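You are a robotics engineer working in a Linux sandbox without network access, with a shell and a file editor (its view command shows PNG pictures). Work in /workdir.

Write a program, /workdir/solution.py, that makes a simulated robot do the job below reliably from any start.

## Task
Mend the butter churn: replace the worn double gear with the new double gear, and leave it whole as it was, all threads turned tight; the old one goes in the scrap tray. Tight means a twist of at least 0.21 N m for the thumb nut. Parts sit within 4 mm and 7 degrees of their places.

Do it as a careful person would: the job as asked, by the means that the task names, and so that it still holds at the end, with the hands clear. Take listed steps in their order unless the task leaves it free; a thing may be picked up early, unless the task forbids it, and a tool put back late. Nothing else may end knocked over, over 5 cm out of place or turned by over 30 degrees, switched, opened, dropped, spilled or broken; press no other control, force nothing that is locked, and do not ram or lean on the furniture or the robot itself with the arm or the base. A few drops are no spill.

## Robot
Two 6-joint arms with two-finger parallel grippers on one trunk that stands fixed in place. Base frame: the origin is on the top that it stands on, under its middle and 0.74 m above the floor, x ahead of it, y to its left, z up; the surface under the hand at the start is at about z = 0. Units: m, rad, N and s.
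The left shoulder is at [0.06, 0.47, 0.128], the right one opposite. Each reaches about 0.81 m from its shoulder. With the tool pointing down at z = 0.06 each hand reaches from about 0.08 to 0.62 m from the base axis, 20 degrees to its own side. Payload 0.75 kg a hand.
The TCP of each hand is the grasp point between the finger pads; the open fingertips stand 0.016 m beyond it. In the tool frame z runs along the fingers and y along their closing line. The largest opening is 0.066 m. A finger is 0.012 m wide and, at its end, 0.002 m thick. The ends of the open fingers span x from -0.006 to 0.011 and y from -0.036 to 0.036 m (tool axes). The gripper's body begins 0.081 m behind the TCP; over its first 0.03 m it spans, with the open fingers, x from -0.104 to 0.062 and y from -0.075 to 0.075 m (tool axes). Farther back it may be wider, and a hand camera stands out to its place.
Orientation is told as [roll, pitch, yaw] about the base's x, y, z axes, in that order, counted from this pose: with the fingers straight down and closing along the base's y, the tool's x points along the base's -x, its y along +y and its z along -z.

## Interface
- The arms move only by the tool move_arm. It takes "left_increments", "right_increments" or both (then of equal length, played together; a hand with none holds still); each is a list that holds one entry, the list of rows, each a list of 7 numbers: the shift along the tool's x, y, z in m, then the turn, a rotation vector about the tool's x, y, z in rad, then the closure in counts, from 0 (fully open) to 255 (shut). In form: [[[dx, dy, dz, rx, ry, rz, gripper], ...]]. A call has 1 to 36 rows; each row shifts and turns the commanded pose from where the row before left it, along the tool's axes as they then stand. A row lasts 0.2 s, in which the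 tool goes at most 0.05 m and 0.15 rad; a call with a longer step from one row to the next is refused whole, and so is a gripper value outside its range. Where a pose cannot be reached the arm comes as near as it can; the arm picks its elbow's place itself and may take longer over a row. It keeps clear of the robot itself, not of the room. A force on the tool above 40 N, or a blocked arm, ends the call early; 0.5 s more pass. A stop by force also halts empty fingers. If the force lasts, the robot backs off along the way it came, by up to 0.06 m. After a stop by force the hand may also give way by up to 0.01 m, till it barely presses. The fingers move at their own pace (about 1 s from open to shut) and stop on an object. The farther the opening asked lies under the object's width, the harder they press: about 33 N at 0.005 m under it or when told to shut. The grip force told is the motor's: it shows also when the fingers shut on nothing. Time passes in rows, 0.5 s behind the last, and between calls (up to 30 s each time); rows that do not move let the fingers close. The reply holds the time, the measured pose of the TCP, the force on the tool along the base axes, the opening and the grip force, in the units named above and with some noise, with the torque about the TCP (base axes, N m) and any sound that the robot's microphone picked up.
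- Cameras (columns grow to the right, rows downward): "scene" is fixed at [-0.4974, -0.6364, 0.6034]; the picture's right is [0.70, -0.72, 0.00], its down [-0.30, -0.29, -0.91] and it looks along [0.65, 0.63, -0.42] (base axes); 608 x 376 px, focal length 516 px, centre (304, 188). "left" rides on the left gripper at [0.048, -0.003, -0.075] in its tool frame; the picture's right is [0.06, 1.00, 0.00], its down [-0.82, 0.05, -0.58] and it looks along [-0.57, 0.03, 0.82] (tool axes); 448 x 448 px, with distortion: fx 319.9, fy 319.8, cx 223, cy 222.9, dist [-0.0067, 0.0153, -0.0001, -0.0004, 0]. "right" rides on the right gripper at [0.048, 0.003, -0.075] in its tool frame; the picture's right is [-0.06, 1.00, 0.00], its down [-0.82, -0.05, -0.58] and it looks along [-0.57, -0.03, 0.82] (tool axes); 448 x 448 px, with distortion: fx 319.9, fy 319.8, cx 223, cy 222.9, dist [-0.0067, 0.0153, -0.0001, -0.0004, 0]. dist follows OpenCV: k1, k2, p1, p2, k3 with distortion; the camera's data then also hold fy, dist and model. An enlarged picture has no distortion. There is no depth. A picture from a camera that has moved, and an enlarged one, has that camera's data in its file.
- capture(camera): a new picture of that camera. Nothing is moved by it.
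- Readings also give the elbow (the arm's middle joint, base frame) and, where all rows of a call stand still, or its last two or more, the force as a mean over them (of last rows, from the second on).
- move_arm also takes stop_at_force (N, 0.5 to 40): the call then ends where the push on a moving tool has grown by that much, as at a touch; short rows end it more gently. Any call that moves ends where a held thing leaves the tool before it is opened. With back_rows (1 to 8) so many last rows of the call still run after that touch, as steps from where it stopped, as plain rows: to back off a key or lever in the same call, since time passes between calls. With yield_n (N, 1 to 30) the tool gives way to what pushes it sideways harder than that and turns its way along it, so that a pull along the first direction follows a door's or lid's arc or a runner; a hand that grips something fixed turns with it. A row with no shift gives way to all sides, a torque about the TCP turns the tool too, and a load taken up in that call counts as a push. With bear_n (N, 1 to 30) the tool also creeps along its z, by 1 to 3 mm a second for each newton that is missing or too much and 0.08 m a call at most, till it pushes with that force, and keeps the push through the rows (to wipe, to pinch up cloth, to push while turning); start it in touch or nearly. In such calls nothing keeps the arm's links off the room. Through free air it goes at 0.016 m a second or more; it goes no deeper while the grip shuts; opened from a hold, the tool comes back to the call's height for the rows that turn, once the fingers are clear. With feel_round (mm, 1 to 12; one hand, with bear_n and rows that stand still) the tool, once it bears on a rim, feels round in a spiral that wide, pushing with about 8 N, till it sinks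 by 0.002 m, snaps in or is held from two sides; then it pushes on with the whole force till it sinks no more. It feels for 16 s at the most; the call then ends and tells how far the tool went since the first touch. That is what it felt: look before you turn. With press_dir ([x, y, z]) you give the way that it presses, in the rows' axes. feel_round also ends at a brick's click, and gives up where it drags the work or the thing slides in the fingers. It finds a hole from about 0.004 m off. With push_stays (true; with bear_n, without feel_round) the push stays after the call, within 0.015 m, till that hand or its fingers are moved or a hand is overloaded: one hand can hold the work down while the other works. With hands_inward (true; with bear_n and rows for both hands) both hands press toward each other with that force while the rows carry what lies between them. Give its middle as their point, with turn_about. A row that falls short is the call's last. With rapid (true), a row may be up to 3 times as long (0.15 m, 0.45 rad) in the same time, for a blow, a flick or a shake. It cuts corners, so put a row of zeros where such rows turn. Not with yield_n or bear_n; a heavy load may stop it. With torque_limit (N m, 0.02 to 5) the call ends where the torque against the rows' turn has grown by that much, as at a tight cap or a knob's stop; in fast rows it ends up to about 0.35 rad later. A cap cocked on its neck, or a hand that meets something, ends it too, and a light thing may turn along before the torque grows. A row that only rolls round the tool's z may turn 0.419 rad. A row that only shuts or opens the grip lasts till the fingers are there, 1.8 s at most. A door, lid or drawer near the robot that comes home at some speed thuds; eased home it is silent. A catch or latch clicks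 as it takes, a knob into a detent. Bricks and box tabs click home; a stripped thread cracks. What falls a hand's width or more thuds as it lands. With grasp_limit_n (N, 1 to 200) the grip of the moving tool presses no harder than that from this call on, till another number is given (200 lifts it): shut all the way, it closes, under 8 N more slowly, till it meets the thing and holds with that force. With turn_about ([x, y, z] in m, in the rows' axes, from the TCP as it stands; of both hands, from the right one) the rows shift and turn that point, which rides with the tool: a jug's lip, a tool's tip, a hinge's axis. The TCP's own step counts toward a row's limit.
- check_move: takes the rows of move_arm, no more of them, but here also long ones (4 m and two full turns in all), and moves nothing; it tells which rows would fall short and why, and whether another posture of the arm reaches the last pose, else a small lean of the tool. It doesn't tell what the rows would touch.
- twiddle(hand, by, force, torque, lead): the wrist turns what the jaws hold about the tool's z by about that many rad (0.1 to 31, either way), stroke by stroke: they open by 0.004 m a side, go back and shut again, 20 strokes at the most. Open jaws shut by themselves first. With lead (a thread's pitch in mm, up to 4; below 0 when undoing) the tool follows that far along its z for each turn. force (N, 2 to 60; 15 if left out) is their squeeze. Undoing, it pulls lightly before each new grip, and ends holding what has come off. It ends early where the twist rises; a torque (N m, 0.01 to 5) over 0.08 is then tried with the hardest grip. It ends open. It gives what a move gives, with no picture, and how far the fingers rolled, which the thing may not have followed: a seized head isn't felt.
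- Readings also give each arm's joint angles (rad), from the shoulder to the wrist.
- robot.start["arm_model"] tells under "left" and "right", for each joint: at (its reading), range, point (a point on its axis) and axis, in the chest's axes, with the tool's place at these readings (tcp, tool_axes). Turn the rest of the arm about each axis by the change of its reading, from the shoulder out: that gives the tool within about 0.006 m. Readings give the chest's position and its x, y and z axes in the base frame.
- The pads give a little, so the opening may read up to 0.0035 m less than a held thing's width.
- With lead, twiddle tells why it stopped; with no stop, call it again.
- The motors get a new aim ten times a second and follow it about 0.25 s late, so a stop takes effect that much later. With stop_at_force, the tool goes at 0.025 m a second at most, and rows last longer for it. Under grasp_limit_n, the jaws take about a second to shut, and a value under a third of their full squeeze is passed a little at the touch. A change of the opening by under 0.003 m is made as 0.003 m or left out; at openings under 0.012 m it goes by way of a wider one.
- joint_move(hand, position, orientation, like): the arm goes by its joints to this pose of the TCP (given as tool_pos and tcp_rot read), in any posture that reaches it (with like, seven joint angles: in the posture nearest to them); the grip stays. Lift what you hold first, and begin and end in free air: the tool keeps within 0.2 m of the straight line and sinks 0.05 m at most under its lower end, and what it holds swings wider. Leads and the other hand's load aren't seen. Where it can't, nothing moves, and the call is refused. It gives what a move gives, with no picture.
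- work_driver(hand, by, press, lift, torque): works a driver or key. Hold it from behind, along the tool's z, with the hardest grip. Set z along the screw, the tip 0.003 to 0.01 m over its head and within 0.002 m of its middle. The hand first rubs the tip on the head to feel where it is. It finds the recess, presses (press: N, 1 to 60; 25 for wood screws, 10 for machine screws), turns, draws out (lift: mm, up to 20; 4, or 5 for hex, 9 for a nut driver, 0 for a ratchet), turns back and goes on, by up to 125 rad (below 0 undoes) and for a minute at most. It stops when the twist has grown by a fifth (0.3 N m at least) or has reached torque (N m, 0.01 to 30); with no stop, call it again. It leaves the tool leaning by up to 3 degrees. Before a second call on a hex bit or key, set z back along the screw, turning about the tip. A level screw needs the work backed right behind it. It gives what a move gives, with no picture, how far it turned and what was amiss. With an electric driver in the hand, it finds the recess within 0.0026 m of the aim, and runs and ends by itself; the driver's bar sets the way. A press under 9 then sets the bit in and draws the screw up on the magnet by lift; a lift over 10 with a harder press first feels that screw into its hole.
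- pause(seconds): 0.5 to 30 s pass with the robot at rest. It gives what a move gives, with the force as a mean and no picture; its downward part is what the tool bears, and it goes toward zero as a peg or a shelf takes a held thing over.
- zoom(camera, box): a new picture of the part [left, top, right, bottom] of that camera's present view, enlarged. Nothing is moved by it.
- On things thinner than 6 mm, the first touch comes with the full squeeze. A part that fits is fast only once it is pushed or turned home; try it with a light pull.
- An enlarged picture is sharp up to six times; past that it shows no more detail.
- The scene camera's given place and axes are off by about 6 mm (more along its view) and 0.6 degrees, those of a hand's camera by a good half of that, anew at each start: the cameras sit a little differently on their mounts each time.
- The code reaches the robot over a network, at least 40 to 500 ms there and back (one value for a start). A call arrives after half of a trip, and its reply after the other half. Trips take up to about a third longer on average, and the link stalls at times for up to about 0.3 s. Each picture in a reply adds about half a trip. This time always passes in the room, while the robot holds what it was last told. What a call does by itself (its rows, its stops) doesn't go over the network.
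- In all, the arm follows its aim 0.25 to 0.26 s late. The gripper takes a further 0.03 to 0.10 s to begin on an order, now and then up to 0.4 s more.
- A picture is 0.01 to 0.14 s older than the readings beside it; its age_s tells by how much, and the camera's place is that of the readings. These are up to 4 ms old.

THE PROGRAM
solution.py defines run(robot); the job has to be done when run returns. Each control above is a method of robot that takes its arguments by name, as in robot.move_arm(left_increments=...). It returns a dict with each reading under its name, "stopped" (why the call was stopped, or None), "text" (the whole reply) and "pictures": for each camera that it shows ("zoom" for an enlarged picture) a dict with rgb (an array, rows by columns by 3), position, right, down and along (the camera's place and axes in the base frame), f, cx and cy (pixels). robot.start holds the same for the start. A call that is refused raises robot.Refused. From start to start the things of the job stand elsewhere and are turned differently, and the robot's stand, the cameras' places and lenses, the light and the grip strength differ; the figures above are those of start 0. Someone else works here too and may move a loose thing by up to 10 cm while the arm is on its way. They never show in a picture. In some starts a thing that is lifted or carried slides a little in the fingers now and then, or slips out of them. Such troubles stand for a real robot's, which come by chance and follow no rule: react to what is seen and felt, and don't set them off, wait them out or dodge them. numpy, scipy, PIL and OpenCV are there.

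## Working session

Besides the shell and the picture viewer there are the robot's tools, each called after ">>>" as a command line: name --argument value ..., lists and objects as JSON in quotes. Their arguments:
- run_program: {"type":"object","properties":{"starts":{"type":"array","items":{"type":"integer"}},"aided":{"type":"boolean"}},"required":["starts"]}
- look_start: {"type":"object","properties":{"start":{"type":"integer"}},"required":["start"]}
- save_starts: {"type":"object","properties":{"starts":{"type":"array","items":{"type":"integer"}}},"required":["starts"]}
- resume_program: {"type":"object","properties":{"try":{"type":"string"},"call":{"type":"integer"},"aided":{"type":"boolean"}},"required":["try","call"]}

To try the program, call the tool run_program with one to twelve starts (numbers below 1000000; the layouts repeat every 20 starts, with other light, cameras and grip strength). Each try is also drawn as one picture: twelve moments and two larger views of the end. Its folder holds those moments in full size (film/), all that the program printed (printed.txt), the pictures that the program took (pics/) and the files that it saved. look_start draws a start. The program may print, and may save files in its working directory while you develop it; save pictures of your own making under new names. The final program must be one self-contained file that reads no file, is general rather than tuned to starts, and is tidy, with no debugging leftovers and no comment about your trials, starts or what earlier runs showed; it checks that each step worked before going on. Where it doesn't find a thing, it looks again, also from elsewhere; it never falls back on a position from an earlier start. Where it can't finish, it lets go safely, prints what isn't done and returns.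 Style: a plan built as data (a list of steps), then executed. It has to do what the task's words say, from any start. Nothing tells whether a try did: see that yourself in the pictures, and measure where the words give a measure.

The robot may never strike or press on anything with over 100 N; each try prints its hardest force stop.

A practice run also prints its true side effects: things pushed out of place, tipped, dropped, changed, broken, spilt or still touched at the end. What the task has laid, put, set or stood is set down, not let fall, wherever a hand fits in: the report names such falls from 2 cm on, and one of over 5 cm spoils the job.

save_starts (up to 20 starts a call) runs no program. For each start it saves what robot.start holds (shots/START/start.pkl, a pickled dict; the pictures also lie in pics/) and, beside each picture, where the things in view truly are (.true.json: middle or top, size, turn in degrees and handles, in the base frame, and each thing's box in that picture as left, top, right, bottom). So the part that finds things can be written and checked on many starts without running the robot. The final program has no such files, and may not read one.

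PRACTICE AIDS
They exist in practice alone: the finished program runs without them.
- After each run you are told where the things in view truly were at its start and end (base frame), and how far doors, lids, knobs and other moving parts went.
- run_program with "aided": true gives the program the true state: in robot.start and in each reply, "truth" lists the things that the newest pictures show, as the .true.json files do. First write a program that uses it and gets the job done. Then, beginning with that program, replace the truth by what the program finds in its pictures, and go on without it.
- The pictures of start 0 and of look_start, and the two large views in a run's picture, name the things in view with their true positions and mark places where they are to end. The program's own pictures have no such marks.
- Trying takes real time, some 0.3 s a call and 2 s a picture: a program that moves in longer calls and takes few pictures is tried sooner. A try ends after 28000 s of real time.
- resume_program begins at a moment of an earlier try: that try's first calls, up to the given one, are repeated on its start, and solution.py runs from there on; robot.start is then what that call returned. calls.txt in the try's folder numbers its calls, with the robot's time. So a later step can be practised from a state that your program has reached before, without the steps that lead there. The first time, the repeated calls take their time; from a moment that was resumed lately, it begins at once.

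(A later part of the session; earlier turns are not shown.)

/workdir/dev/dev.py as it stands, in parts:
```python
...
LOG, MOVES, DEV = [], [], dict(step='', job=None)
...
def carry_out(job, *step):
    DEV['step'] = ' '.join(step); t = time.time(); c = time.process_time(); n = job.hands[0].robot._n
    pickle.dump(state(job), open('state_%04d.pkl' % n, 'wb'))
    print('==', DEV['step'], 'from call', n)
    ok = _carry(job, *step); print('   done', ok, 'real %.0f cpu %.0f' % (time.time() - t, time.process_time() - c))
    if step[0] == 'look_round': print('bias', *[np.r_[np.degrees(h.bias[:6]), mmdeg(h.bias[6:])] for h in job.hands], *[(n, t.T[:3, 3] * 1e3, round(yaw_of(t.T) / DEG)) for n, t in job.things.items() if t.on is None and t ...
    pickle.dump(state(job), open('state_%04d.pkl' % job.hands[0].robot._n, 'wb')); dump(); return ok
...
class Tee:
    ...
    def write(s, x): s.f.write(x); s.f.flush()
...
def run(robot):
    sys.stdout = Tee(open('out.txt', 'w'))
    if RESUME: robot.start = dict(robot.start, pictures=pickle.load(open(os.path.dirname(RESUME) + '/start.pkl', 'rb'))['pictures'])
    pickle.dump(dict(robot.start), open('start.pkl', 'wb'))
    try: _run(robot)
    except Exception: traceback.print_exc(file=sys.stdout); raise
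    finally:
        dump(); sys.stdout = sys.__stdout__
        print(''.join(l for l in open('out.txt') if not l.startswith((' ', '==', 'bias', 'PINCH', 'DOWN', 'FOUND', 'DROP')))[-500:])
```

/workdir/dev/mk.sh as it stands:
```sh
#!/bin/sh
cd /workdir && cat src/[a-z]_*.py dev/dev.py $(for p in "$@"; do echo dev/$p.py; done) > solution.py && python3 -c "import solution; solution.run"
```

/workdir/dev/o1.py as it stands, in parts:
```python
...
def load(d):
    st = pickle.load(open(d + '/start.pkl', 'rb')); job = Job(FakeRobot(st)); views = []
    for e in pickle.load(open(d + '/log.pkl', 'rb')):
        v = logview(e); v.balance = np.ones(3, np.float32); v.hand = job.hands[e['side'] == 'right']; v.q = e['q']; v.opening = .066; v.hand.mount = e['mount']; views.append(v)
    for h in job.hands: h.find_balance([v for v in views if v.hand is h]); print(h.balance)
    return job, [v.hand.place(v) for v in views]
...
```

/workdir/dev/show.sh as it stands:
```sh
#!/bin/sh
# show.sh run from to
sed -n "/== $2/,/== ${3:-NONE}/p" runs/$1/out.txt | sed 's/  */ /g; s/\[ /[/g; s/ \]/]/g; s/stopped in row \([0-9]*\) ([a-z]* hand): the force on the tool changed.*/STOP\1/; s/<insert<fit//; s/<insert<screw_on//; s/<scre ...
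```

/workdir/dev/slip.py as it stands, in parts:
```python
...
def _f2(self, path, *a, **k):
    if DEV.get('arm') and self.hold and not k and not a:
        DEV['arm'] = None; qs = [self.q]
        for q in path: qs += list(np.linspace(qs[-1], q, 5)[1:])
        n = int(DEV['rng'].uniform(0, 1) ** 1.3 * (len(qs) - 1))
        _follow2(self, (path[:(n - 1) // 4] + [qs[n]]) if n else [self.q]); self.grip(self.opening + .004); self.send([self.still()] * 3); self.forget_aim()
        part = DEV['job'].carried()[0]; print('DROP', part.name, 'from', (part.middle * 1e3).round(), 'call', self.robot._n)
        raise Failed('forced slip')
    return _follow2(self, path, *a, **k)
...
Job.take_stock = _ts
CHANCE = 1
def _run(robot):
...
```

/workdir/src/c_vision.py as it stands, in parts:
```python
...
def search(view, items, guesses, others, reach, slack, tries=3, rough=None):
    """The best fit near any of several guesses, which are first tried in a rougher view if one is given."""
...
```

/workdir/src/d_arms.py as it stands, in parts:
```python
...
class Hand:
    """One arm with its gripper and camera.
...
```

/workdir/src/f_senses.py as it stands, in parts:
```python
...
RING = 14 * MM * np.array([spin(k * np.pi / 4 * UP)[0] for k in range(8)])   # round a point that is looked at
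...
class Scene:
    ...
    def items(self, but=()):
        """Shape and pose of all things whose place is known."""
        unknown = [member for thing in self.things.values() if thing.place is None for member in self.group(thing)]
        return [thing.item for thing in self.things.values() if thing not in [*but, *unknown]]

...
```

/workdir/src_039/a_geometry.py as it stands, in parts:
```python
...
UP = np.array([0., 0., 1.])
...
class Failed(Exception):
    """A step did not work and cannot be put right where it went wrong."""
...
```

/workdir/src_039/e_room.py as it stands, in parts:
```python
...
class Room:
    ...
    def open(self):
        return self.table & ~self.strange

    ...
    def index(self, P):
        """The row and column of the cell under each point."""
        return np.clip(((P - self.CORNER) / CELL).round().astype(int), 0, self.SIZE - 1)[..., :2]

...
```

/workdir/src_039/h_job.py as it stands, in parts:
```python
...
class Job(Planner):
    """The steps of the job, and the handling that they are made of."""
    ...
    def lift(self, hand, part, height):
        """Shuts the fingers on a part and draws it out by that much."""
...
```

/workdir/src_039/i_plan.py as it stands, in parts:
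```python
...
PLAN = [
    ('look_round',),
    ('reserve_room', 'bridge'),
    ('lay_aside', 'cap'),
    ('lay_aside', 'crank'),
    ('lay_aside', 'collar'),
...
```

```bash
cd /workdir; sh dev/mk.sh p0; cp -r src src_040; python3 -c "import solution"
```

```text
(no output)
```

>>> run_program --starts '[137,130,131,121,122,123]' --aided true

```text
start 137: the program ran to its end; ended at 1098 s after 551 calls; force stops 0; side effects: none; picture: runs/040_start137/film.png
truly, at the start (base frame, m): churn frame middle [0.112, -0.23, 0.096], turned -71.0 degrees; churn jar middle [0.112, -0.23, 0.078], turned -71.0 degrees; churn paddle middle [0.112, -0.23, 0.094], turned -71.0 degrees; gear plate middle [0.112, -0.23, 0.148], turned -71.0 degrees; new double gear middle [0.142, 0.153, 0.011], turned -140.0 degrees; crank gear middle [0.112, -0.23, 0.183], turned -71.0 degrees; gear bridge middle [0.112, -0.23, 0.16], turned -71.0 degrees; churn crank middle [0.116, -0.229, 0.208], turned -71.0 degrees; crank cap middle [0.112, -0.23, 0.211], turned -71.0 degrees; thumb nut middle [0.088, -0.162, 0.186], turned -71.0 degrees; worn double gear middle [0.081, -0.241, 0.153], turned -71.0 degrees; window gable middle [0.32, 0.575, 0.073], turned 90.0 degrees; door gable middle [0.38, 0.575, 0.073], turned 90.0 degrees; leaflet middle [0.436, -0.205, 0.133], turned -99.0 degrees; gingerbread wall middle [0.44, 0.575, 0.045], turned 90.0 degrees; biscuit rack middle [0.41, 0.575, 0.011], turned 90.0 degrees
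truly, at the end (base frame, m): churn frame middle [0.113, -0.231, 0.096], turned -71.0 degrees; churn jar middle [0.113, -0.231, 0.078], turned -71.0 degrees; churn paddle middle [0.113, -0.231, 0.094], turned -72.0 degrees; gear plate middle [0.113, -0.23, 0.148], turned -71.0 degrees; new double gear middle [0.083, -0.241, 0.153], turned -72.0 degrees; crank gear middle [0.113, -0.231, 0.183], turned -71.0 degrees; gear bridge middle [0.113, -0.231, 0.16], turned -71.0 degrees; churn crank middle [0.117, -0.229, 0.208], turned -71.0 degrees; thumb nut middle [0.09, -0.162, 0.185], turned 116.0 degrees; thumb nut middle [0.136, -0.299, 0.185], turned -99.0 degrees; worn double gear middle [0.193, -0.015, 0.015], turned -31.0 degrees; churn scrap top [0.194, -0.016, 0.004], turned 149.0 degrees; window gable middle [0.32, 0.575, 0.073], turned 90.0 degrees; door gable middle [0.38, 0.575, 0.073], turned 90.0 degrees; gingerbread wall middle [0.44, 0.575, 0.045], turned 90.0 degrees; biscuit rack middle [0.41, 0.575, 0.011], turned 90.0 degrees

start 130: the program ran to its end; ended at 1089 s after 553 calls; force stops 0; side effects: none; picture: runs/040_start130/film.png
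truly, at the start (base frame, m): churn frame middle [0.143, -0.241, 0.096], turned -132.0 degrees; churn jar middle [0.143, -0.241, 0.078], turned -132.0 degrees; churn paddle middle [0.143, -0.241, 0.094], turned -132.0 degrees; gear plate middle [0.143, -0.241, 0.148], turned -132.0 degrees; new double gear middle [0.213, -0.001, 0.011], turned -13.0 degrees; crank gear middle [0.143, -0.241, 0.183], turned -132.0 degrees; gear bridge middle [0.143, -0.241, 0.16], turned -132.0 degrees; crank collar middle [0.143, -0.241, 0.183], turned -132.0 degrees; churn crank middle [0.147, -0.244, 0.208], turned -132.0 degrees; crank cap middle [0.143, -0.241, 0.211], turned -132.0 degrees; thumb nut middle [0.095, -0.294, 0.186], turned -132.0 degrees; worn double gear middle [0.119, -0.219, 0.153], turned -132.0 degrees; leaflet middle [0.398, -0.276, 0.133], turned -91.0 degrees; window gable middle [0.32, 0.575, 0.073], turned 90.0 degrees; door gable middle [0.38, 0.575, 0.073], turned 90.0 degrees; gingerbread wall middle [0.44, 0.575, 0.045], turned 90.0 degrees
truly, at the end (base frame, m): churn frame middle [0.143, -0.241, 0.096], turned -132.0 degrees; churn jar middle [0.143, -0.241, 0.078], turned -132.0 degrees; churn paddle middle [0.143, -0.241, 0.094], turned -132.0 degrees; gear plate middle [0.143, -0.242, 0.148], turned -132.0 degrees; new double gear middle [0.119, -0.22, 0.153], turned 13.0 degrees; crank gear middle [0.143, -0.241, 0.183], turned -131.0 degrees; gear bridge middle [0.143, -0.241, 0.16], turned -132.0 degrees; crank collar middle [0.143, -0.241, 0.182], turned -102.0 degrees; churn crank middle [0.147, -0.244, 0.208], turned -130.0 degrees; crank cap middle [0.143, -0.242, 0.21], turned -162.0 degrees; thumb nut middle [0.095, -0.294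, 0.185], turned -39.0 degrees; worn double gear middle [0.112, 0.212, 0.015], turned 96.0 degrees; churn scrap top [0.112, 0.21, 0.004], turned 141.0 degrees; window gable middle [0.32, 0.575, 0.073], turned 90.0 degrees; door gable middle [0.38, 0.575, 0.073], turned 90.0 degrees; leaflet middle [0.398, -0.276, 0.133], turned -91.0 degrees

start 131: the program ran to its end; ended at 1291 s after 668 calls; force stops 0; side effects: none; picture: runs/040_start131/film.png
truly, at the start (base frame, m): churn frame middle [0.154, -0.033, 0.096], turned -89.0 degrees; churn jar middle [0.154, -0.033, 0.078], turned -89.0 degrees; churn paddle middle [0.154, -0.033, 0.094], turned -89.0 degrees; gear plate middle [0.154, -0.033, 0.148], turned -89.0 degrees; new double gear middle [0.173, 0.126, 0.011], turned -125.0 degrees; crank gear middle [0.154, -0.033, 0.183], turned -89.0 degrees; gear bridge middle [0.154, -0.033, 0.16], turned -89.0 degrees; crank collar middle [0.154, -0.033, 0.183], turned -89.0 degrees; churn crank middle [0.159, -0.033, 0.208], turned -89.0 degrees; crank cap middle [0.154, -0.033, 0.211], turned -89.0 degrees; thumb nut middle [0.153, 0.039, 0.186], turned -89.0 degrees; thumb nut middle [0.156, -0.105, 0.186], turned -89.0 degrees; worn double gear middle [0.122, -0.033, 0.153], turned -89.0 degrees; churn scrap top [0.008, 0.164, 0.004], turned -119.0 degrees; window gable middle [0.32, 0.575, 0.073], turned 90.0 degrees; door gable middle [0.38, 0.575, 0.073], turned 90.0 degrees
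truly, at the end (base frame, m): churn frame middle [0.163, -0.027, 0.096], turned -85.0 degrees; churn jar middle [0.164, -0.027, 0.078], turned -85.0 degrees; churn paddle middle [0.164, -0.027, 0.094], turned -87.0 degrees; gear plate middle [0.163, -0.027, 0.148], turned -86.0 degrees; new double gear middle [0.131, -0.029, 0.153], turned -157.0 degrees; crank gear middle [0.164, -0.027, 0.183], turned 95.0 degrees; gear bridge middle [0.163, -0.027, 0.16], turned 94.0 degrees; crank collar middle [0.164, -0.027, 0.182], turned -49.0 degrees; churn crank middle [0.168, -0.027, 0.208], turned -85.0 degrees; crank cap middle [0.163, -0.028, 0.21], turned 51.0 degrees; thumb nut middle [0.158, 0.044, 0.185], turned 165.0 degrees; thumb nut middle [0.169, -0.099, 0.185], turned 142.0 degrees; worn double gear middle [0.009, 0.163, 0.015], turned -119.0 degrees; churn scrap top [0.008, 0.164, 0.004], turned -119.0 degrees; window gable middle [0.32, 0.575, 0.073], turned 90.0 degrees; door gable middle [0.38, 0.575, 0.073], turned 90.0 degrees
fit crank gear: the part slipped out of the right hand
fit bridge: the part slipped out of the right hand
fit bridge: the part slipped out of the right hand

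start 121: the program ran to its end; ended at 1402 s after 621 calls; force stops 0; side effects: none; picture: runs/040_start121/film.png
truly, at the start (base frame, m): churn frame middle [0.18, -0.143, 0.096], turned -122.0 degrees; churn jar middle [0.181, -0.143, 0.078], turned -122.0 degrees; churn paddle middle [0.181, -0.143, 0.094], turned -122.0 degrees; gear plate middle [0.181, -0.143, 0.148], turned -122.0 degrees; new double gear middle [0.153, 0.102, 0.011], turned -78.0 degrees; crank gear middle [0.181, -0.143, 0.183], turned -122.0 degrees; gear bridge middle [0.181, -0.143, 0.16], turned -122.0 degrees; crank collar middle [0.181, -0.143, 0.183], turned -122.0 degrees; churn crank middle [0.184, -0.146, 0.208], turned -122.0 degrees; crank cap middle [0.181, -0.143, 0.211], turned -122.0 degrees; thumb nut middle [0.218, -0.082, 0.186], turned -122.0 degrees; thumb nut middle [0.143, -0.204, 0.186], turned -122.0 degrees; worn double gear middle [0.153, -0.126, 0.153], turned -122.0 degrees; window gable middle [0.32, 0.575, 0.073], turned 90.0 degrees; door gable middle [0.38, 0.575, 0.073], turned 90.0 degrees; leaflet middle [0.443, -0.294, 0.133], turned -99.0 degrees
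truly, at the end (base frame, m): churn frame middle [0.18, -0.143, 0.096], turned -122.0 degrees; churn jar middle [0.18, -0.143, 0.078], turned -122.0 degrees; churn paddle middle [0.18, -0.143, 0.094], turned -124.0 degrees; gear plate middle [0.18, -0.144, 0.148], turned -122.0 degrees; new double gear middle [0.152, -0.127, 0.153], turned -122.0 degrees; crank gear middle [0.18, -0.144, 0.183], turned -121.0 degrees; gear bridge middle [0.18, -0.144, 0.16], turned -122.0 degrees; crank collar middle [0.181, -0.144, 0.182], turned -111.0 degrees; churn crank middle [0.185, -0.146, 0.208], turned -121.0 degrees; crank cap middle [0.181, -0.144, 0.21], turned 179.0 degrees; thumb nut middle [0.218, -0.082, 0.185], turned 127.0 degrees; thumb nut middle [0.142, -0.205, 0.185], turned 158.0 degrees; worn double gear middle [0.309, 0.088, 0.015], turned -137.0 degrees; churn scrap top [0.309, 0.089, 0.004], turned 106.0 degrees; window gable middle [0.32, 0.575, 0.073], turned 90.0 degrees; door gable middle [0.38, 0.575, 0.073], turned 90.0 degrees
fit crank: the part slipped out of the right hand

start 122: the program ran to its end; ended at 1227 s after 591 calls; force stops 0; side effects: none; picture: runs/040_start122/film.png
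truly, at the start (base frame, m): churn frame middle [0.204, -0.103, 0.096], turned -101.0 degrees; churn jar middle [0.204, -0.103, 0.078], turned -101.0 degrees; churn paddle middle [0.204, -0.103, 0.094], turned -101.0 degrees; gear plate middle [0.204, -0.103, 0.148], turned -101.0 degrees; new double gear middle [0.271, 0.092, 0.011], turned -134.0 degrees; crank gear middle [0.204, -0.103, 0.183], turned -101.0 degrees; gear bridge middle [0.204, -0.103, 0.16], turned -101.0 degrees; crank collar middle [0.204, -0.103, 0.183], turned -101.0 degrees; churn crank middle [0.209, -0.104, 0.208], turned -101.0 degrees; crank cap middle [0.204, -0.103, 0.211], turned -101.0 degrees; thumb nut middle [0.217, -0.032, 0.186], turned -101.0 degrees; thumb nut middle [0.191, -0.174, 0.186], turned -101.0 degrees; worn double gear middle [0.172, -0.097, 0.153], turned -101.0 degrees; leaflet middle [0.428, -0.292, 0.133], turned -89.0 degrees; window gable middle [0.32, 0.575, 0.073], turned 90.0 degrees; door gable middle [0.38, 0.575, 0.073], turned 90.0 degrees
truly, at the end (base frame, m): churn frame middle [0.206, -0.106, 0.096], turned -103.0 degrees; churn jar middle [0.206, -0.106, 0.078], turned -103.0 degrees; churn paddle middle [0.206, -0.106, 0.094], turned -103.0 degrees; gear plate middle [0.206, -0.106, 0.148], turned -103.0 degrees; new double gear middle [0.174, -0.099, 0.153], turned 5.0 degrees; crank gear middle [0.206, -0.107, 0.183], turned -103.0 degrees; gear bridge middle [0.206, -0.106, 0.16], turned -103.0 degrees; crank collar middle [0.206, -0.107, 0.182], turned -44.0 degrees; churn crank middle [0.21, -0.108, 0.208], turned -103.0 degrees; crank cap middle [0.206, -0.107, 0.21], turned -46.0 degrees; thumb nut middle [0.222, -0.036, 0.185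], turned 168.0 degrees; thumb nut middle [0.191, -0.176, 0.185], turned 179.0 degrees; worn double gear middle [0.152, 0.22, 0.015], turned -137.0 degrees; window gable middle [0.32, 0.575, 0.073], turned 90.0 degrees; door gable middle [0.38, 0.575, 0.073], turned 90.0 degrees; leaflet middle [0.428, -0.292, 0.133], turned -89.0 degrees

start 123: the program ran to its end; ended at 1069 s after 564 calls; force stops 0; side effects: none; picture: runs/040_start123/film.png
truly, at the start (base frame, m): churn frame middle [0.128, -0.23, 0.096], turned -29.0 degrees; churn jar middle [0.128, -0.23, 0.078], turned -29.0 degrees; churn paddle middle [0.128, -0.23, 0.094], turned -29.0 degrees; gear plate middle [0.128, -0.23, 0.148], turned -29.0 degrees; crank gear middle [0.128, -0.23, 0.183], turned -29.0 degrees; gear bridge middle [0.128, -0.23, 0.16], turned -29.0 degrees; churn crank middle [0.13, -0.226, 0.208], turned -29.0 degrees; thumb nut middle [0.065, -0.196, 0.186], turned -29.0 degrees; thumb nut middle [0.191, -0.265, 0.186], turned -29.0 degrees; worn double gear middle [0.112, -0.259, 0.153], turned -29.0 degrees; churn scrap top [0.171, 0.128, 0.004], turned -117.0 degrees; window gable middle [0.32, 0.575, 0.073], turned 90.0 degrees; door gable middle [0.38, 0.575, 0.073], turned 90.0 degrees; leaflet middle [0.45, -0.275, 0.133], turned -99.0 degrees; gingerbread wall middle [0.44, 0.575, 0.045], turned 90.0 degrees; biscuit rack middle [0.41, 0.575, 0.011], turned 90.0 degrees
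truly, at the end (base frame, m): churn frame middle [0.126, -0.232, 0.096], turned -28.0 degrees; churn jar middle [0.126, -0.232, 0.078], turned -28.0 degrees; churn paddle middle [0.126, -0.232, 0.094], turned -28.0 degrees; gear plate middle [0.126, -0.232, 0.148], turned -28.0 degrees; new double gear middle [0.111, -0.261, 0.153], turned -100.0 degrees; crank gear middle [0.126, -0.232, 0.183], turned -28.0 degrees; gear bridge middle [0.127, -0.232, 0.16], turned -28.0 degrees; churn crank middle [0.128, -0.228, 0.208], turned -28.0 degrees; thumb nut middle [0.063, -0.198, 0.185], turned -144.0 degrees; thumb nut middle [0.19, -0.266, 0.185], turned -23.0 degrees; worn double gear middle [0.172, 0.129, 0.015], turned -117.0 degrees; churn scrap top [0.171, 0.128, 0.004], turned -117.0 degrees; window gable middle [0.32, 0.575, 0.073], turned 90.0 degrees; door gable middle [0.38, 0.575, 0.073], turned 90.0 degrees; leaflet middle [0.45, -0.275, 0.133], turned -99.0 degrees; biscuit rack middle [0.41, 0.575, 0.011], turned 90.0 degrees
```

```bash
cd /workdir; cat > dev/digest.py <<'EOF'
import re,sys,pickle,numpy as np
for r in sys.argv[1:]:
    L=pickle.load(open(f'runs/{r}/log.pkl','rb')); last=None; out=[]
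    for k,e in enumerate(L):
        t=[x for x in e.get('truth') or [] if x['name']=='churn frame']
        if t:
            p=np.r_[np.array(t[0]['centre'][:2])*1e3,t[0]['yaw']]
            if last is not None and np.abs(p-last).max()>1.9: out.append('moved %s view %d call %d %s'%((p-last).round(),k,e['call'],e['tag']))
            if last is None or np.abs(p-last).max()>1.9: last=p
    s=open(f'runs/{r}/out.txt').read(); step=''; cnt={}
    for l in s.split('\n'):
        if l.startswith('=='): step=l[3:].split(' from')[0]
        for key,pat in (('wiggle','wiggle'),('notseen',r'see\[\d+\] .* False'),('reachstop','reach_for.*stopped'),('liftstop','go<lift.*stopped'),('short','out of reach|short by'),('limit','passed its limit'),('twistF','TWIST .* False')):
            if re.search(pat,l) and step!='look_round': cnt[step,key]=cnt.get((step,key),0)+1
    print(r,*out,sep='\n   '); print('   ',', '.join('%s:%s%d'%(a,b,n) for (a,b),n in cnt.items()))
EOF
python3 dev/digest.py 040_start131 040_start122 040_start123 040_start121 040_start130 040_start137 039_start120 039_start124 039_start125
```

```text
040_start131
   moved [3. 3. 2.] view 35 call 119 unscrew first nut
   moved [3. 2. 2.] view 38 call 144 unscrew first nut
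   moved [1. 2. 1.] view 39 call 151 unscrew first nut
   moved [ 2. -2. -1.] view 101 call 492 screw_on second nut
    fit new gear:notseen3, fit new gear:wiggle1, fit crank gear:notseen2, fit bridge:notseen5, fit bridge:wiggle1, fit crank:notseen2, fit cap:notseen3
040_start122
   moved [ 2. -3. -2.] view 88 call 413 screw_on second nut
    fit crank:notseen2
040_start123
   moved [-2. -2.  1.] view 101 call 491 screw_on first nut
    fit crank:notseen2
040_start121
    scrap worn gear:notseen2, fit new gear:wiggle1, fit bridge:wiggle1, screw_on second nut:wiggle1, fit crank:notseen1
040_start130
    
040_start137
    fit crank:notseen2
039_start120
    fit crank:notseen2
039_start124
    lay_aside cap:notseen1, fit new gear:wiggle1, fit bridge:wiggle2, screw_on second nut:wiggle1, screw_on first nut:wiggle1, fit collar:wiggle1, fit crank:notseen2, fit crank:wiggle1
039_start125
    fit crank:notseen2
```

```bash
cd /workdir; W=175 sh dev/show.sh 040_start131 'unscrew first' 'unscrew second' | head -42; W=175 sh dev/show.sh 040_start122 'screw_on second' 'screw_on first' | tail -32
```

```text
== unscrew first nut from call 103
 r #104 t226 travel<rest<travel p [260.67 -475.73 362.92] r-0.01 miss [-4.11 0.03 2.12 0. -0.11 0.27] F [1.9 -0.2 1.4] Mz -0.01 w42.7 
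 l #105 t233 travel<reach_for<unscrew p [157.59 37.35 215.19] r0.16 miss [-3.52 0.45 -8.58 1.53 -0.35 -0.05] F [1.3 -4.2 1.9] Mz -0.01 w43.0 
 see[33] churn True 0.87/1195 change [-1.17 0.43 -0.15 -0.1 -0.13 -0.18] tilt 0.2 z -0.3
 see[33] first nut True 0.82/138 change [0.05 -0.1 -0.33 0.49 -0.13 0.5] place [0.1 0.05 -0.34 0.14 0.49 0.5]
 l #107 t234 go<reach_for<unscrew p [159.74 36.52 214.57] r0.17 miss [-0.21 -0.49 -0.6 -0.21 0.1 -0.32] F [0.8 -4.7 1.6] Mz 0.05 w43.0 
 l #108 t235 go<reach_for<unscrew p [160.22 37.78 201.04] r0.16 miss [0.25 0.69 1.37 -0.03 0.02 0.14] F [0.7 -4.5 0.9] Mz 0.00 w43.0 
 l #109 t236 go<settle<reach_for p [160.52 37.79 200.02] r0.16 miss [0.55 0.69 0.35 0.05 -0.21 0.14] F [0.9 -1.7 1.4] Mz 0.01 w43.0 
 l #110 t237 grip<regrip<unscrew p [160.52 37.89 199.92] r0.16 miss F [0.7 -2.2 0.9] Mz 0.00 w43.0 
 l #111 t239 regrip<unscrew p [160.8 37.6 199.41] r2.84 miss F [1.1 0.4 1.] Mz 0.01 w43.0 
 see[34] churn True 0.88/655 change [0.59 0.33 0.23 0.09 0.01 0.25] tilt 0.1 z -0.0
 see[34] first nut True 0.85/162 change [-0.22 0.07 -0.28 -0.74 -0.22 -0.19] place [0.02 -0.17 -0.62 0.34 -0.25 0.31]
 l #113 t240 go<settle<regrip p [159.91 36.28 198.03] r2.85 miss [-0.04 -1.41 -1.71 -0.14 0.1 -0.36] F [1.1 -3.7 1.2] Mz 0.00 w43.0 
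 l #114 t241 go<settle<regrip p [159.91 37.68 200.74] r2.84 miss [-0.05 -0.01 1.01 -0.27 0.04 0.44] F [1.2 -3.6 0.5] Mz -0.04 w43.0 
 l #115 t242 grip<regrip<unscrew p [159.18 39.38 200.99] r2.84 miss F [1. -4.8 -0.2] Mz 0.01 w29.0 
 l #116 t246 turn<unscrew p [160.47 41.68 202.22] r-2.84 miss F [-2. 3.4 -4.7] Mz -0.04 w29.0 
 l #117 t247 grip<regrip<unscrew p [160.88 40.18 202.37] r-2.85 miss F [1.9 -2.2 0.4] Mz -0.02 w42.8 
 l #118 t250 regrip<unscrew p [160.5 40.08 203.2] r2.84 miss F [0.9 -1.2 0.6] Mz 0.01 w42.8 
 see[35] churn True 0.89/673 change [2.89 2.55 -0.03 -0.05 0.01 2.07] tilt 0.2 z -0.1
 see[35] first nut True 0.87/162 change [-0.12 0.11 -0.19 -0.13 0.38 -0.28] place [-0.1 -0.29 0.32 -0.05 -0.36 0.03]
 l #120 t251 go<settle<regrip p [160.51 40.96 199.51] r2.85 miss [0.24 0.62 -1.08 0.35 -0.02 -0.15] F [0.9 -4.2 0.8] Mz 0.03 w42.8 
 l #121 t252 go<settle<regrip p [160.41 40.96 200.02] r2.84 miss [0.14 0.63 -0.58 0.26 -0.07 0.02] F [0.1 -3.7 0.5] Mz 0.01 w42.8 
 l #122 t254 grip<regrip<unscrew p [159.92 40.66 200.15] r2.84 miss F [0.4 -3.5 0.1] Mz 0.02 w29.0 
 l #123 t257 turn<unscrew p [160.61 40.45 201.48] r-2.84 miss F [0.3 -3.2 -9.6] Mz -0.05 w29.0 
 l #124 t259 grip<regrip<unscrew p [160.71 40.05 201.39] r-2.84 miss F [0.1 -2.2 0.5] Mz -0.01 w42.8 
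 l #125 t262 regrip<unscrew p [160.64 41.86 202.06] r2.83 miss F [0.6 -0.2 -0.6] Mz -0.01 w42.8 
 see[36] churn True 0.90/657 change [0.02 -0.02 0.05 0.06 0.05 0.04] tilt 0.1 z -0.0
 see[36] first nut True 0.88/169 change [0.04 -0.05 0.13 -0.07 -0.29 -0.56] place [-0.05 -0.24 1.58 0.24 -0.45 -0.53]
 l #127 t263 go<settle<regrip p [161.02 40.08 204.48] r2.83 miss [0.79 -0.16 2.5 -0.37 -0.07 0.05] F [-0.3 0.9 -0.1] Mz 0.00 w42.8 
 l #128 t264 go<settle<regrip p [161.02 39.78 203.37] r2.83 miss [0.79 -0.47 1.38 -0.31 -0.16 0.05] F [0.4 -1.1 1.8] Mz 0.03 w42.8 
 l #129 t265 go<settle<regrip p [158.17 41.57 200.78] r2.83 miss [-2.06 1.33 -1.21 0.62 0.19 -0.14] F [-1.1 1.8 -0.3] Mz 0.00 w42.8 
 l #130 t266 go<settle<regrip p [160.11 39.18 202.46] r2.83 miss [-0.11 -1.06 0.47 -0.12 0.08 -0.06] F [0.5 -1.1 -1.5] Mz 0.01 w42.8 
 l #131 t268 grip<regrip<unscrew p [160.82 39.28 202.95] r2.83 miss F [-0.9 0.9 0.4] Mz 0.01 w28.6 
 l #132 t271 turn<unscrew p [160.39 38.17 204.11] r-2.84 miss F [0.3 -3.1 -5.3] Mz -0.05 w28.3 
 l #133 t272 grip<regrip<unscrew p [162.12 39.57 204.28] r-2.84 miss F [-0.5 1. -1.4] Mz -0.01 w42.1 
 l #134 t275 regrip<unscrew p [162.54 39.28 204.79] r2.84 miss F [0.1 -0.6 0.1] Mz 0.00 w42.1 
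 see[37] churn True 0.89/685 change [-0.15 0.01 -0.15 0.04 -0.04 -0.01] tilt 0.1 z -0.2
 see[37] first nut True 0.89/164 change [0.02 0.1 -0.01 0.42 -0.01 0.46] place [-0.15 -0.22 2.7 0.28 -0.03 -0.07]
 l #136 t276 go<settle<regrip p [162.54 40.09 205.96] r2.83 miss [2.46 -0.06 2.96 -0.68 -0.06 0.21] F [-0.6 2.8 -1.7] Mz 0.02 w42.1 
 l #137 t278 go<settle<regrip p [159.37 40.59 203.65] r2.83 miss [-0.7 0.44 0.65 0.18 -0.14 -0.04] F [0.1 2.7 -1.] Mz 0.02 w42.1 
 l #138 t278 go<settle<regrip p [159.6 38.58 202.31] r2.83 miss [-0.48 -1.56 -0.69 -0.27 0.05 -0.07] F [0.4 -1.4 1.4] Mz 0.02 w42.1 
 l #139 t279 go<settle<regrip p [160.09 42.09 202.3] r2.83 miss [0.01 1.94 -0.7 0.65 0.06 -0.11] F [-0.9 0.4 -1.1] Mz -0.01 w42.1 
 see[90] churn True 0.78/583 change [0.31 -0.16 0.09 -0.02 0.03 -0.03] tilt 0.3 z 0.7
 see[90] second nut True 0.78/135 change [-0.09 0.02 -0.02 0.31 0.18 0.08] place [-0.19 0.36 1.17 -0.82 0.98 -177.89]
 r #427 t903 go<settle<regrip p [188.09 -169.5 201.05] r-2.85 miss [-0.67 1.32 -0.87 0.11 -0.11 0.15] F [1. 2.8 1.] Mz 0.01 w42.7 
 r #428 t904 go<settle<regrip p [187.78 -172.09 201.25] r-2.85 miss [-0.97 -1.27 -0.67 -0.28 0.67 -0.27] F [0.1 -0.3 -1.8] Mz 0.04 w42.7 
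 r #429 t905 go<settle<regrip p [190.05 -170.86 202.] r-2.85 miss [1.29 -0.04 0.08 0.08 -0.53 0.13] F [-0.1 0.4 -1.7] Mz 0.00 w42.7 
 r #430 t906 go<settle<regrip p [188.72 -170.59 203.65] r-2.84 miss [-0.04 0.23 1.73 0.05 -0.06 -0.19] F [-0.5 -2.3 -1.5] Mz 0.02 w42.7 
 r #431 t908 grip<regrip p [189.24 -170.36 203.79] r-2.85 miss F [-0.7 -3. -0.1] Mz 0.02 w29.2 
 r #432 t912 turn p [189.14 -170.51 203.63] r2.84 miss F [-0.9 -1.6 0.4] Mz 0.05 w29.2 
 r #433 t914 grip<regrip p [189.39 -169.6 203.56] r2.85 miss F [0.3 0. 0.5] Mz -0.03 w43.1 
 r #434 t917 regrip p [189.28 -169.7 203.69] r-2.85 miss F [-0.2 -0.6 -0.3] Mz -0.02 w43.1 
 see[91] churn True 0.80/607 change [-0.22 0.13 -0.3 -0.06 -0.05 0.17] tilt 0.3 z 0.4
 see[91] second nut True 0.78/135 change [-0.05 -0.08 -0.06 -0.24 0.26 0.23] place [-0.11 0.34 -0.02 -0.37 0.66 -177.67]
 r #436 t919 go<settle<regrip p [187.9 -171.43 200.57] r-2.84 miss [-0.86 -0.77 0.08 -0.02 -0.07 -0.07] F [0. -0.2 1.1] Mz -0.03 w43.1 
 r #437 t920 go<settle<regrip p [188.35 -170.8 199.76] r-2.85 miss [-0.42 -0.14 -0.73 0.01 0.44 0.02] F [-0.9 -3.4 -1.2] Mz 0.00 w43.1 
 r #438 t922 grip<regrip p [188.96 -170.64 200.11] r-2.85 miss F [-2. -3.6 -1.] Mz 0.03 w29.4 
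 r #439 t926 turn p [190.01 -170.9 199.8] r1.43 miss F [0.2 -0.3 1.9] Mz -0.06 w29.3 stopped in row 12 (right hand): the torque grew by the amount asked; the commanded pose is
 r #440 t927 grip<regrip p [190.13 -170.6 199.7] r1.43 miss F [0.7 0.9 1.1] Mz -0.04 w43.2 
 r #441 t929 regrip p [190.81 -170.84 199.66] r0.00 miss F [0.2 0.3 1.1] Mz -0.02 w43.2 
 see[92] churn True 0.70/876 0.70/873 change [0.34 0.48 -0.92 0.07 0.15 -0.1] tilt 0.3 z -0.6
 see[92] second nut True 0.78/139 change [0.24 -0. 0.84 -1.68 0.83 -0.39] place [-0.17 0.57 0.84 2.46 -0.04 -178.04]
 r #443 t931 go<settle<regrip p [190.54 -169.97 198.96] r-0.00 miss [0.87 -0.42 -1.42 -0.22 -0.26 0.61] F [-1.2 -3. -1.1] Mz 0.00 w43.2 
 r #444 t932 go<settle<regrip p [188.84 -169.56 199.76] r0.00 miss [-0.83 -0.01 -0.62 -0.07 0.3 0.28] F [0.1 0. -1.7] Mz 0.03 w43.2 
 r #445 t933 go<settle<regrip p [190.76 -168.87 201.63] r0.01 miss [1.09 0.68 1.24 0.05 -0.19 -0.11] F [-1.1 -0.5 -1.4] Mz -0.01 w43.2 
 r #446 t934 go<settle<regrip p [189.06 -169.16 199.26] r0.00 miss [-0.6 0.39 -1.12 0.08 0.23 0.2] F [0.8 1.1 0.6] Mz 0.00 w43.2 
 r #447 t936 grip<regrip p [189.97 -169.46 199.44] r0.00 miss F [2.8 5.1 -0.5] Mz -0.05 w29.0 
 TWIST 0.3 True grip 33.0 ['fingers rolled: 0.192', 'strokes: 2', 'stopped: the twist at the wrist rose to the torque asked for'] yaws [-85.0, 179.0, -103.0]
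 r #449 t950 grip<let_go p [190.08 -169.72 199.4] r0.38 miss F [1.1 0.1 0.7] Mz -0.01 w42.1 
 r #450 t952 go<let_go p [189.68 -169.36 221.13] r0.38 miss [-0.52 -0.13 -2.77 -0.26 0.16 0.34] F [0.1 0.3 -1.9] Mz 0.01 w42.1 
 see[93] churn True 0.76/665 change [-0.78 -0.51 -0.16 -0.25 0.02 0.27] tilt 0.1 z -0.7
 see[93] second nut True 0.86/132 change [0.42 0.5 -1.33 1.15 0.14 0.69] place [-0.74 0.86 -0.49 0.76 -0.62 -177.36]
 done True real 412 cpu 5
== screw_on first nut from call 451
```

```bash
cd /workdir; python3 - <<'EOF'
s=open('dev/slip.py').read()
a=s.index("CHANCE = 1")
s=s[:a]+'''CHANCE = 1; T0 = time.time(); LIMIT = 2700
_look4 = Hand.look
def _l4(self):
    if time.time() - T0 > LIMIT: print('time cap'); raise SystemExit
    return _look4(self)
Hand.look = _l4
def _run(robot):
    job = Job(robot); DEV['rng'] = np.random.default_rng(int(abs(robot.start['right_tool_pos'][0]) * 1e4) + len(PLAN))
    try:
        for step in PLAN:
            step = ('set_on', step[1]) if step[0] == 'screw_on' else step
            DEV['arm'] = len(step) > 1 and step[0] != 'reserve_room' and DEV['rng'].uniform() < CHANCE
            if not carry_out(job, *step):
                print('GIVEN UP', step); return
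    except SystemExit: pass
'''
s=s.replace("raise Failed('forced slip')","raise Failed('forced')")
open('dev/slip.py','w').write(s)
d=open('dev/dev.py').read()
d=d.replace("'FOUND', 'DROP')))[-500:])","'FOUND', 'DROP')) and 'forced' not in l)[-300:])")
open('dev/dev.py','w').write(d)
EOF
sh dev/mk.sh slip; python3 -c "import solution"
```

```text
(no output)
```

>>> run_program --starts '[126,127,128,129]' --aided true

```text
start 126: the program ran to its end; ended at 554 s after 163 calls; force stops 0; side effects: none; picture: runs/041_start126/film.png
truly, at the start (base frame, m): churn frame middle [0.199, -0.152, 0.096], turned -80.0 degrees; churn jar middle [0.199, -0.152, 0.078], turned -80.0 degrees; churn paddle middle [0.199, -0.152, 0.094], turned -80.0 degrees; gear plate middle [0.199, -0.152, 0.148], turned -80.0 degrees; small gear middle [0.199, -0.152, 0.148], turned -80.0 degrees; new double gear middle [0.218, 0.282, 0.011], turned 123.0 degrees; crank gear middle [0.199, -0.152, 0.183], turned -80.0 degrees; gear bridge middle [0.199, -0.152, 0.16], turned -80.0 degrees; crank collar middle [0.199, -0.152, 0.183], turned -80.0 degrees; churn crank middle [0.203, -0.151, 0.208], turned -80.0 degrees; crank cap middle [0.199, -0.152, 0.211], turned -80.0 degrees; thumb nut middle [0.187, -0.081, 0.186], turned -80.0 degrees; thumb nut middle [0.211, -0.223, 0.186], turned -80.0 degrees; worn double gear middle [0.167, -0.157, 0.153], turned -80.0 degrees; churn scrap top [0.144, 0.157, 0.004], turned 41.0 degrees; window gable middle [0.32, 0.575, 0.073], turned 90.0 degrees
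truly, at the end (base frame, m): churn frame middle [0.199, -0.152, 0.096], turned -80.0 degrees; churn jar middle [0.198, -0.151, 0.078], turned -80.0 degrees; churn paddle middle [0.198, -0.152, 0.094], turned -80.0 degrees; gear plate middle [0.199, -0.152, 0.148], turned -80.0 degrees; small gear middle [0.199, -0.152, 0.148], turned -80.0 degrees; new double gear middle [0.218, 0.282, 0.011], turned 123.0 degrees; crank gear middle [0.199, -0.152, 0.183], turned -80.0 degrees; gear bridge middle [0.199, -0.152, 0.16], turned -80.0 degrees; crank collar middle [0.199, -0.152, 0.183], turned -85.0 degrees; churn crank middle [0.32, -0.219, 0.021], turned 14.0 degrees; crank cap middle [0.055, -0.138, 0.008], turned -112.0 degrees; thumb nut middle [0.187, -0.081, 0.186], turned -80.0 degrees; thumb nut middle [0.211, -0.223, 0.186], turned -80.0 degrees; worn double gear middle [0.167, -0.157, 0.153], turned -80.0 degrees; churn scrap top [0.144, 0.157, 0.004], turned 41.0 degrees; leaflet middle [0.44, -0.267, 0.133], turned -102.0 degrees
 of reach
lay_aside crank: the crank is out of reach
lay_aside crank: the crank is out of reach
lay_aside crank: the crank is out of reach
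lay_aside crank: the crank is out of reach
lay_aside crank: the crank is out of reach
lay_aside crank: the crank is out of reach
GIVEN UP ('lay_aside', 'crank')

start 127: the program ran to its end; ended at 1454 s after 589 calls; force stops 0; side effects: none; picture: runs/041_start127/film.png
truly, at the start (base frame, m): churn frame middle [0.155, -0.159, 0.096], turned -128.0 degrees; churn jar middle [0.155, -0.159, 0.078], turned -128.0 degrees; churn paddle middle [0.155, -0.159, 0.094], turned -128.0 degrees; gear plate middle [0.155, -0.159, 0.148], turned -128.0 degrees; new double gear middle [0.292, 0.142, 0.011], turned -144.0 degrees; crank gear middle [0.155, -0.159, 0.183], turned -128.0 degrees; gear bridge middle [0.155, -0.159, 0.16], turned -128.0 degrees; crank collar middle [0.155, -0.159, 0.183], turned -128.0 degrees; churn crank middle [0.159, -0.161, 0.208], turned -128.0 degrees; crank cap middle [0.155, -0.159, 0.211], turned -128.0 degrees; thumb nut middle [0.199, -0.102, 0.186], turned -128.0 degrees; thumb nut middle [0.111, -0.215, 0.186], turned -128.0 degrees; worn double gear middle [0.13, -0.139, 0.153], turned -128.0 degrees; window gable middle [0.32, 0.575, 0.073], turned 90.0 degrees; leaflet middle [0.403, -0.213, 0.133], turned -87.0 degrees; door gable middle [0.38, 0.575, 0.073], turned 90.0 degrees
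truly, at the end (base frame, m): churn frame middle [0.192, -0.179, 0.096], turned -91.0 degrees; churn jar middle [0.193, -0.18, 0.078], turned -92.0 degrees; churn paddle middle [0.192, -0.18, 0.094], turned -92.0 degrees; gear plate middle [0.192, -0.179, 0.148], turned -91.0 degrees; small gear middle [0.192, -0.179, 0.148], turned -91.0 degrees; new double gear middle [0.292, 0.142, 0.011], turned -144.0 degrees; crank gear middle [0.052, -0.203, 0.029], turned 6.0 degrees; gear bridge middle [-0.025, -0.26, 0.018], turned -99.0 degrees; churn crank middle [0.158, 0.277, 0.021], turned 166.0 degrees; worn double gear middle [0.159, -0.179, 0.153], turned -91.0 degrees; churn scrap top [0.095, 0.141, 0.004], turned -97.0 degrees; leaflet middle [0.403, -0.213, 0.133], turned -87.0 degrees; window gable middle [0.32, 0.575, 0.073], turned 90.0 degrees; door gable middle [0.38, 0.575, 0.073], turned 90.0 degrees; scrap tray middle [0.095, 0.141, 0.011], turned -97.0 degrees; gingerbread wall middle [0.44, 0.575, 0.045], turned 90.0 degrees
lay_aside crank: the crank does not stand free
unscrew second nut: the second nut does not come away
unscrew second nut: move_arm was refused: row 1 steps farther than a row can; nothing moved
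time cap

start 128: the program ran to its end; ended at 831 s after 282 calls; force stops 0; side effects: none; picture: runs/041_start128/film.png
truly, at the start (base frame, m): churn frame middle [0.182, -0.007, 0.096], turned -48.0 degrees; churn jar middle [0.182, -0.007, 0.078], turned -48.0 degrees; churn paddle middle [0.182, -0.007, 0.094], turned -48.0 degrees; gear plate middle [0.182, -0.007, 0.148], turned -48.0 degrees; new double gear middle [0.36, 0.127, 0.011], turned -111.0 degrees; crank gear middle [0.182, -0.007, 0.183], turned -48.0 degrees; gear bridge middle [0.182, -0.007, 0.16], turned -48.0 degrees; crank collar middle [0.182, -0.007, 0.183], turned -48.0 degrees; churn crank middle [0.185, -0.004, 0.208], turned -48.0 degrees; crank cap middle [0.182, -0.007, 0.211], turned -48.0 degrees; thumb nut middle [0.133, 0.046, 0.186], turned -48.0 degrees; thumb nut middle [0.23, -0.061, 0.186], turned -48.0 degrees; worn double gear middle [0.157, -0.029, 0.153], turned -48.0 degrees; churn scrap top [0.056, 0.25, 0.004], turned -73.0 degrees; leaflet middle [0.478, -0.194, 0.133], turned -82.0 degrees; scrap tray middle [0.056, 0.25, 0.011], turned -73.0 degrees
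truly, at the end (base frame, m): churn frame middle [0.181, -0.007, 0.096], turned -48.0 degrees; churn jar middle [0.181, -0.007, 0.078], turned -48.0 degrees; churn paddle middle [0.181, -0.007, 0.094], turned -48.0 degrees; gear plate middle [0.181, -0.007, 0.148], turned -48.0 degrees; crank gear middle [0.181, -0.007, 0.183], turned -46.0 degrees; gear bridge middle [0.181, -0.007, 0.16], turned -48.0 degrees; crank collar middle [0.183, -0.247, 0.005], turned -87.0 degrees; churn crank middle [0.193, 0.305, 0.021], turned -51.0 degrees; crank cap middle [0.19, -0.306, 0.008], turned -123.0 degrees; thumb nut middle [0.427, 0.488, 0.009], turned -80.0 degrees; thumb nut middle [0.229, -0.061, 0.186], turned -48.0 degrees; worn double gear middle [0.157, -0.029, 0.153], turned -49.0 degrees; churn scrap top [0.056, 0.25, 0.004], turned -73.0 degrees; scrap tray middle [0.056, 0.25, 0.011], turned -73.0 degrees; window gable middle [0.32, 0.575, 0.073], turned 90.0 degrees; leaflet middle [0.478, -0.194, 0.133], turned -82.0 degrees
unscrew first nut: the first nut is not to be found
GIVEN UP ('unscrew', 'first nut')

start 129: the program ran to its end; ended at 733 s after 191 calls; force stops 0; side effects: churn crank on the floor; picture: runs/041_start129/film.png
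truly, at the start (base frame, m): churn frame middle [0.134, -0.216, 0.096], turned -139.0 degrees; churn jar middle [0.134, -0.216, 0.078], turned -139.0 degrees; churn paddle middle [0.134, -0.216, 0.094], turned -139.0 degrees; gear plate middle [0.134, -0.216, 0.148], turned -139.0 degrees; new double gear middle [0.242, 0.062, 0.011], turned -98.0 degrees; crank gear middle [0.134, -0.216, 0.183], turned -139.0 degrees; gear bridge middle [0.134, -0.216, 0.16], turned -139.0 degrees; crank collar middle [0.134, -0.216, 0.183], turned -139.0 degrees; churn crank middle [0.137, -0.219, 0.208], turned -139.0 degrees; crank cap middle [0.134, -0.216, 0.211], turned -139.0 degrees; thumb nut middle [0.188, -0.169, 0.186], turned -139.0 degrees; thumb nut middle [0.079, -0.263, 0.186], turned -139.0 degrees; worn double gear middle [0.113, -0.191, 0.153], turned -139.0 degrees; churn scrap top [0.041, 0.152, 0.004], turned 10.0 degrees; window gable middle [0.32, 0.575, 0.073], turned 90.0 degrees; door gable middle [0.38, 0.575, 0.073], turned 90.0 degrees
truly, at the end (base frame, m): churn frame middle [0.134, -0.216, 0.096], turned -139.0 degrees; churn jar middle [0.134, -0.216, 0.078], turned -139.0 degrees; churn paddle middle [0.134, -0.216, 0.094], turned -139.0 degrees; gear plate middle [0.134, -0.216, 0.148], turned -139.0 degrees; new double gear middle [0.242, 0.062, 0.011], turned -98.0 degrees; crank gear middle [0.134, -0.216, 0.183], turned -139.0 degrees; gear bridge middle [0.134, -0.216, 0.16], turned -139.0 degrees; crank collar middle [0.134, -0.216, 0.183], turned -139.0 degrees; crank cap middle [0.114, -0.061, 0.008], turned 171.0 degrees; thumb nut middle [0.079, -0.263, 0.186], turned -139.0 degrees; worn double gear middle [0.113, -0.191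, 0.153], turned -139.0 degrees; churn scrap top [0.041, 0.152, 0.004], turned 10.0 degrees; scrap tray middle [0.041, 0.152, 0.011], turned 10.0 degrees; leaflet middle [0.421, -0.276, 0.133], turned -89.0 degrees
lay_aside crank: the crank is not to be found
GIVEN UP ('lay_aside', 'crank')
```

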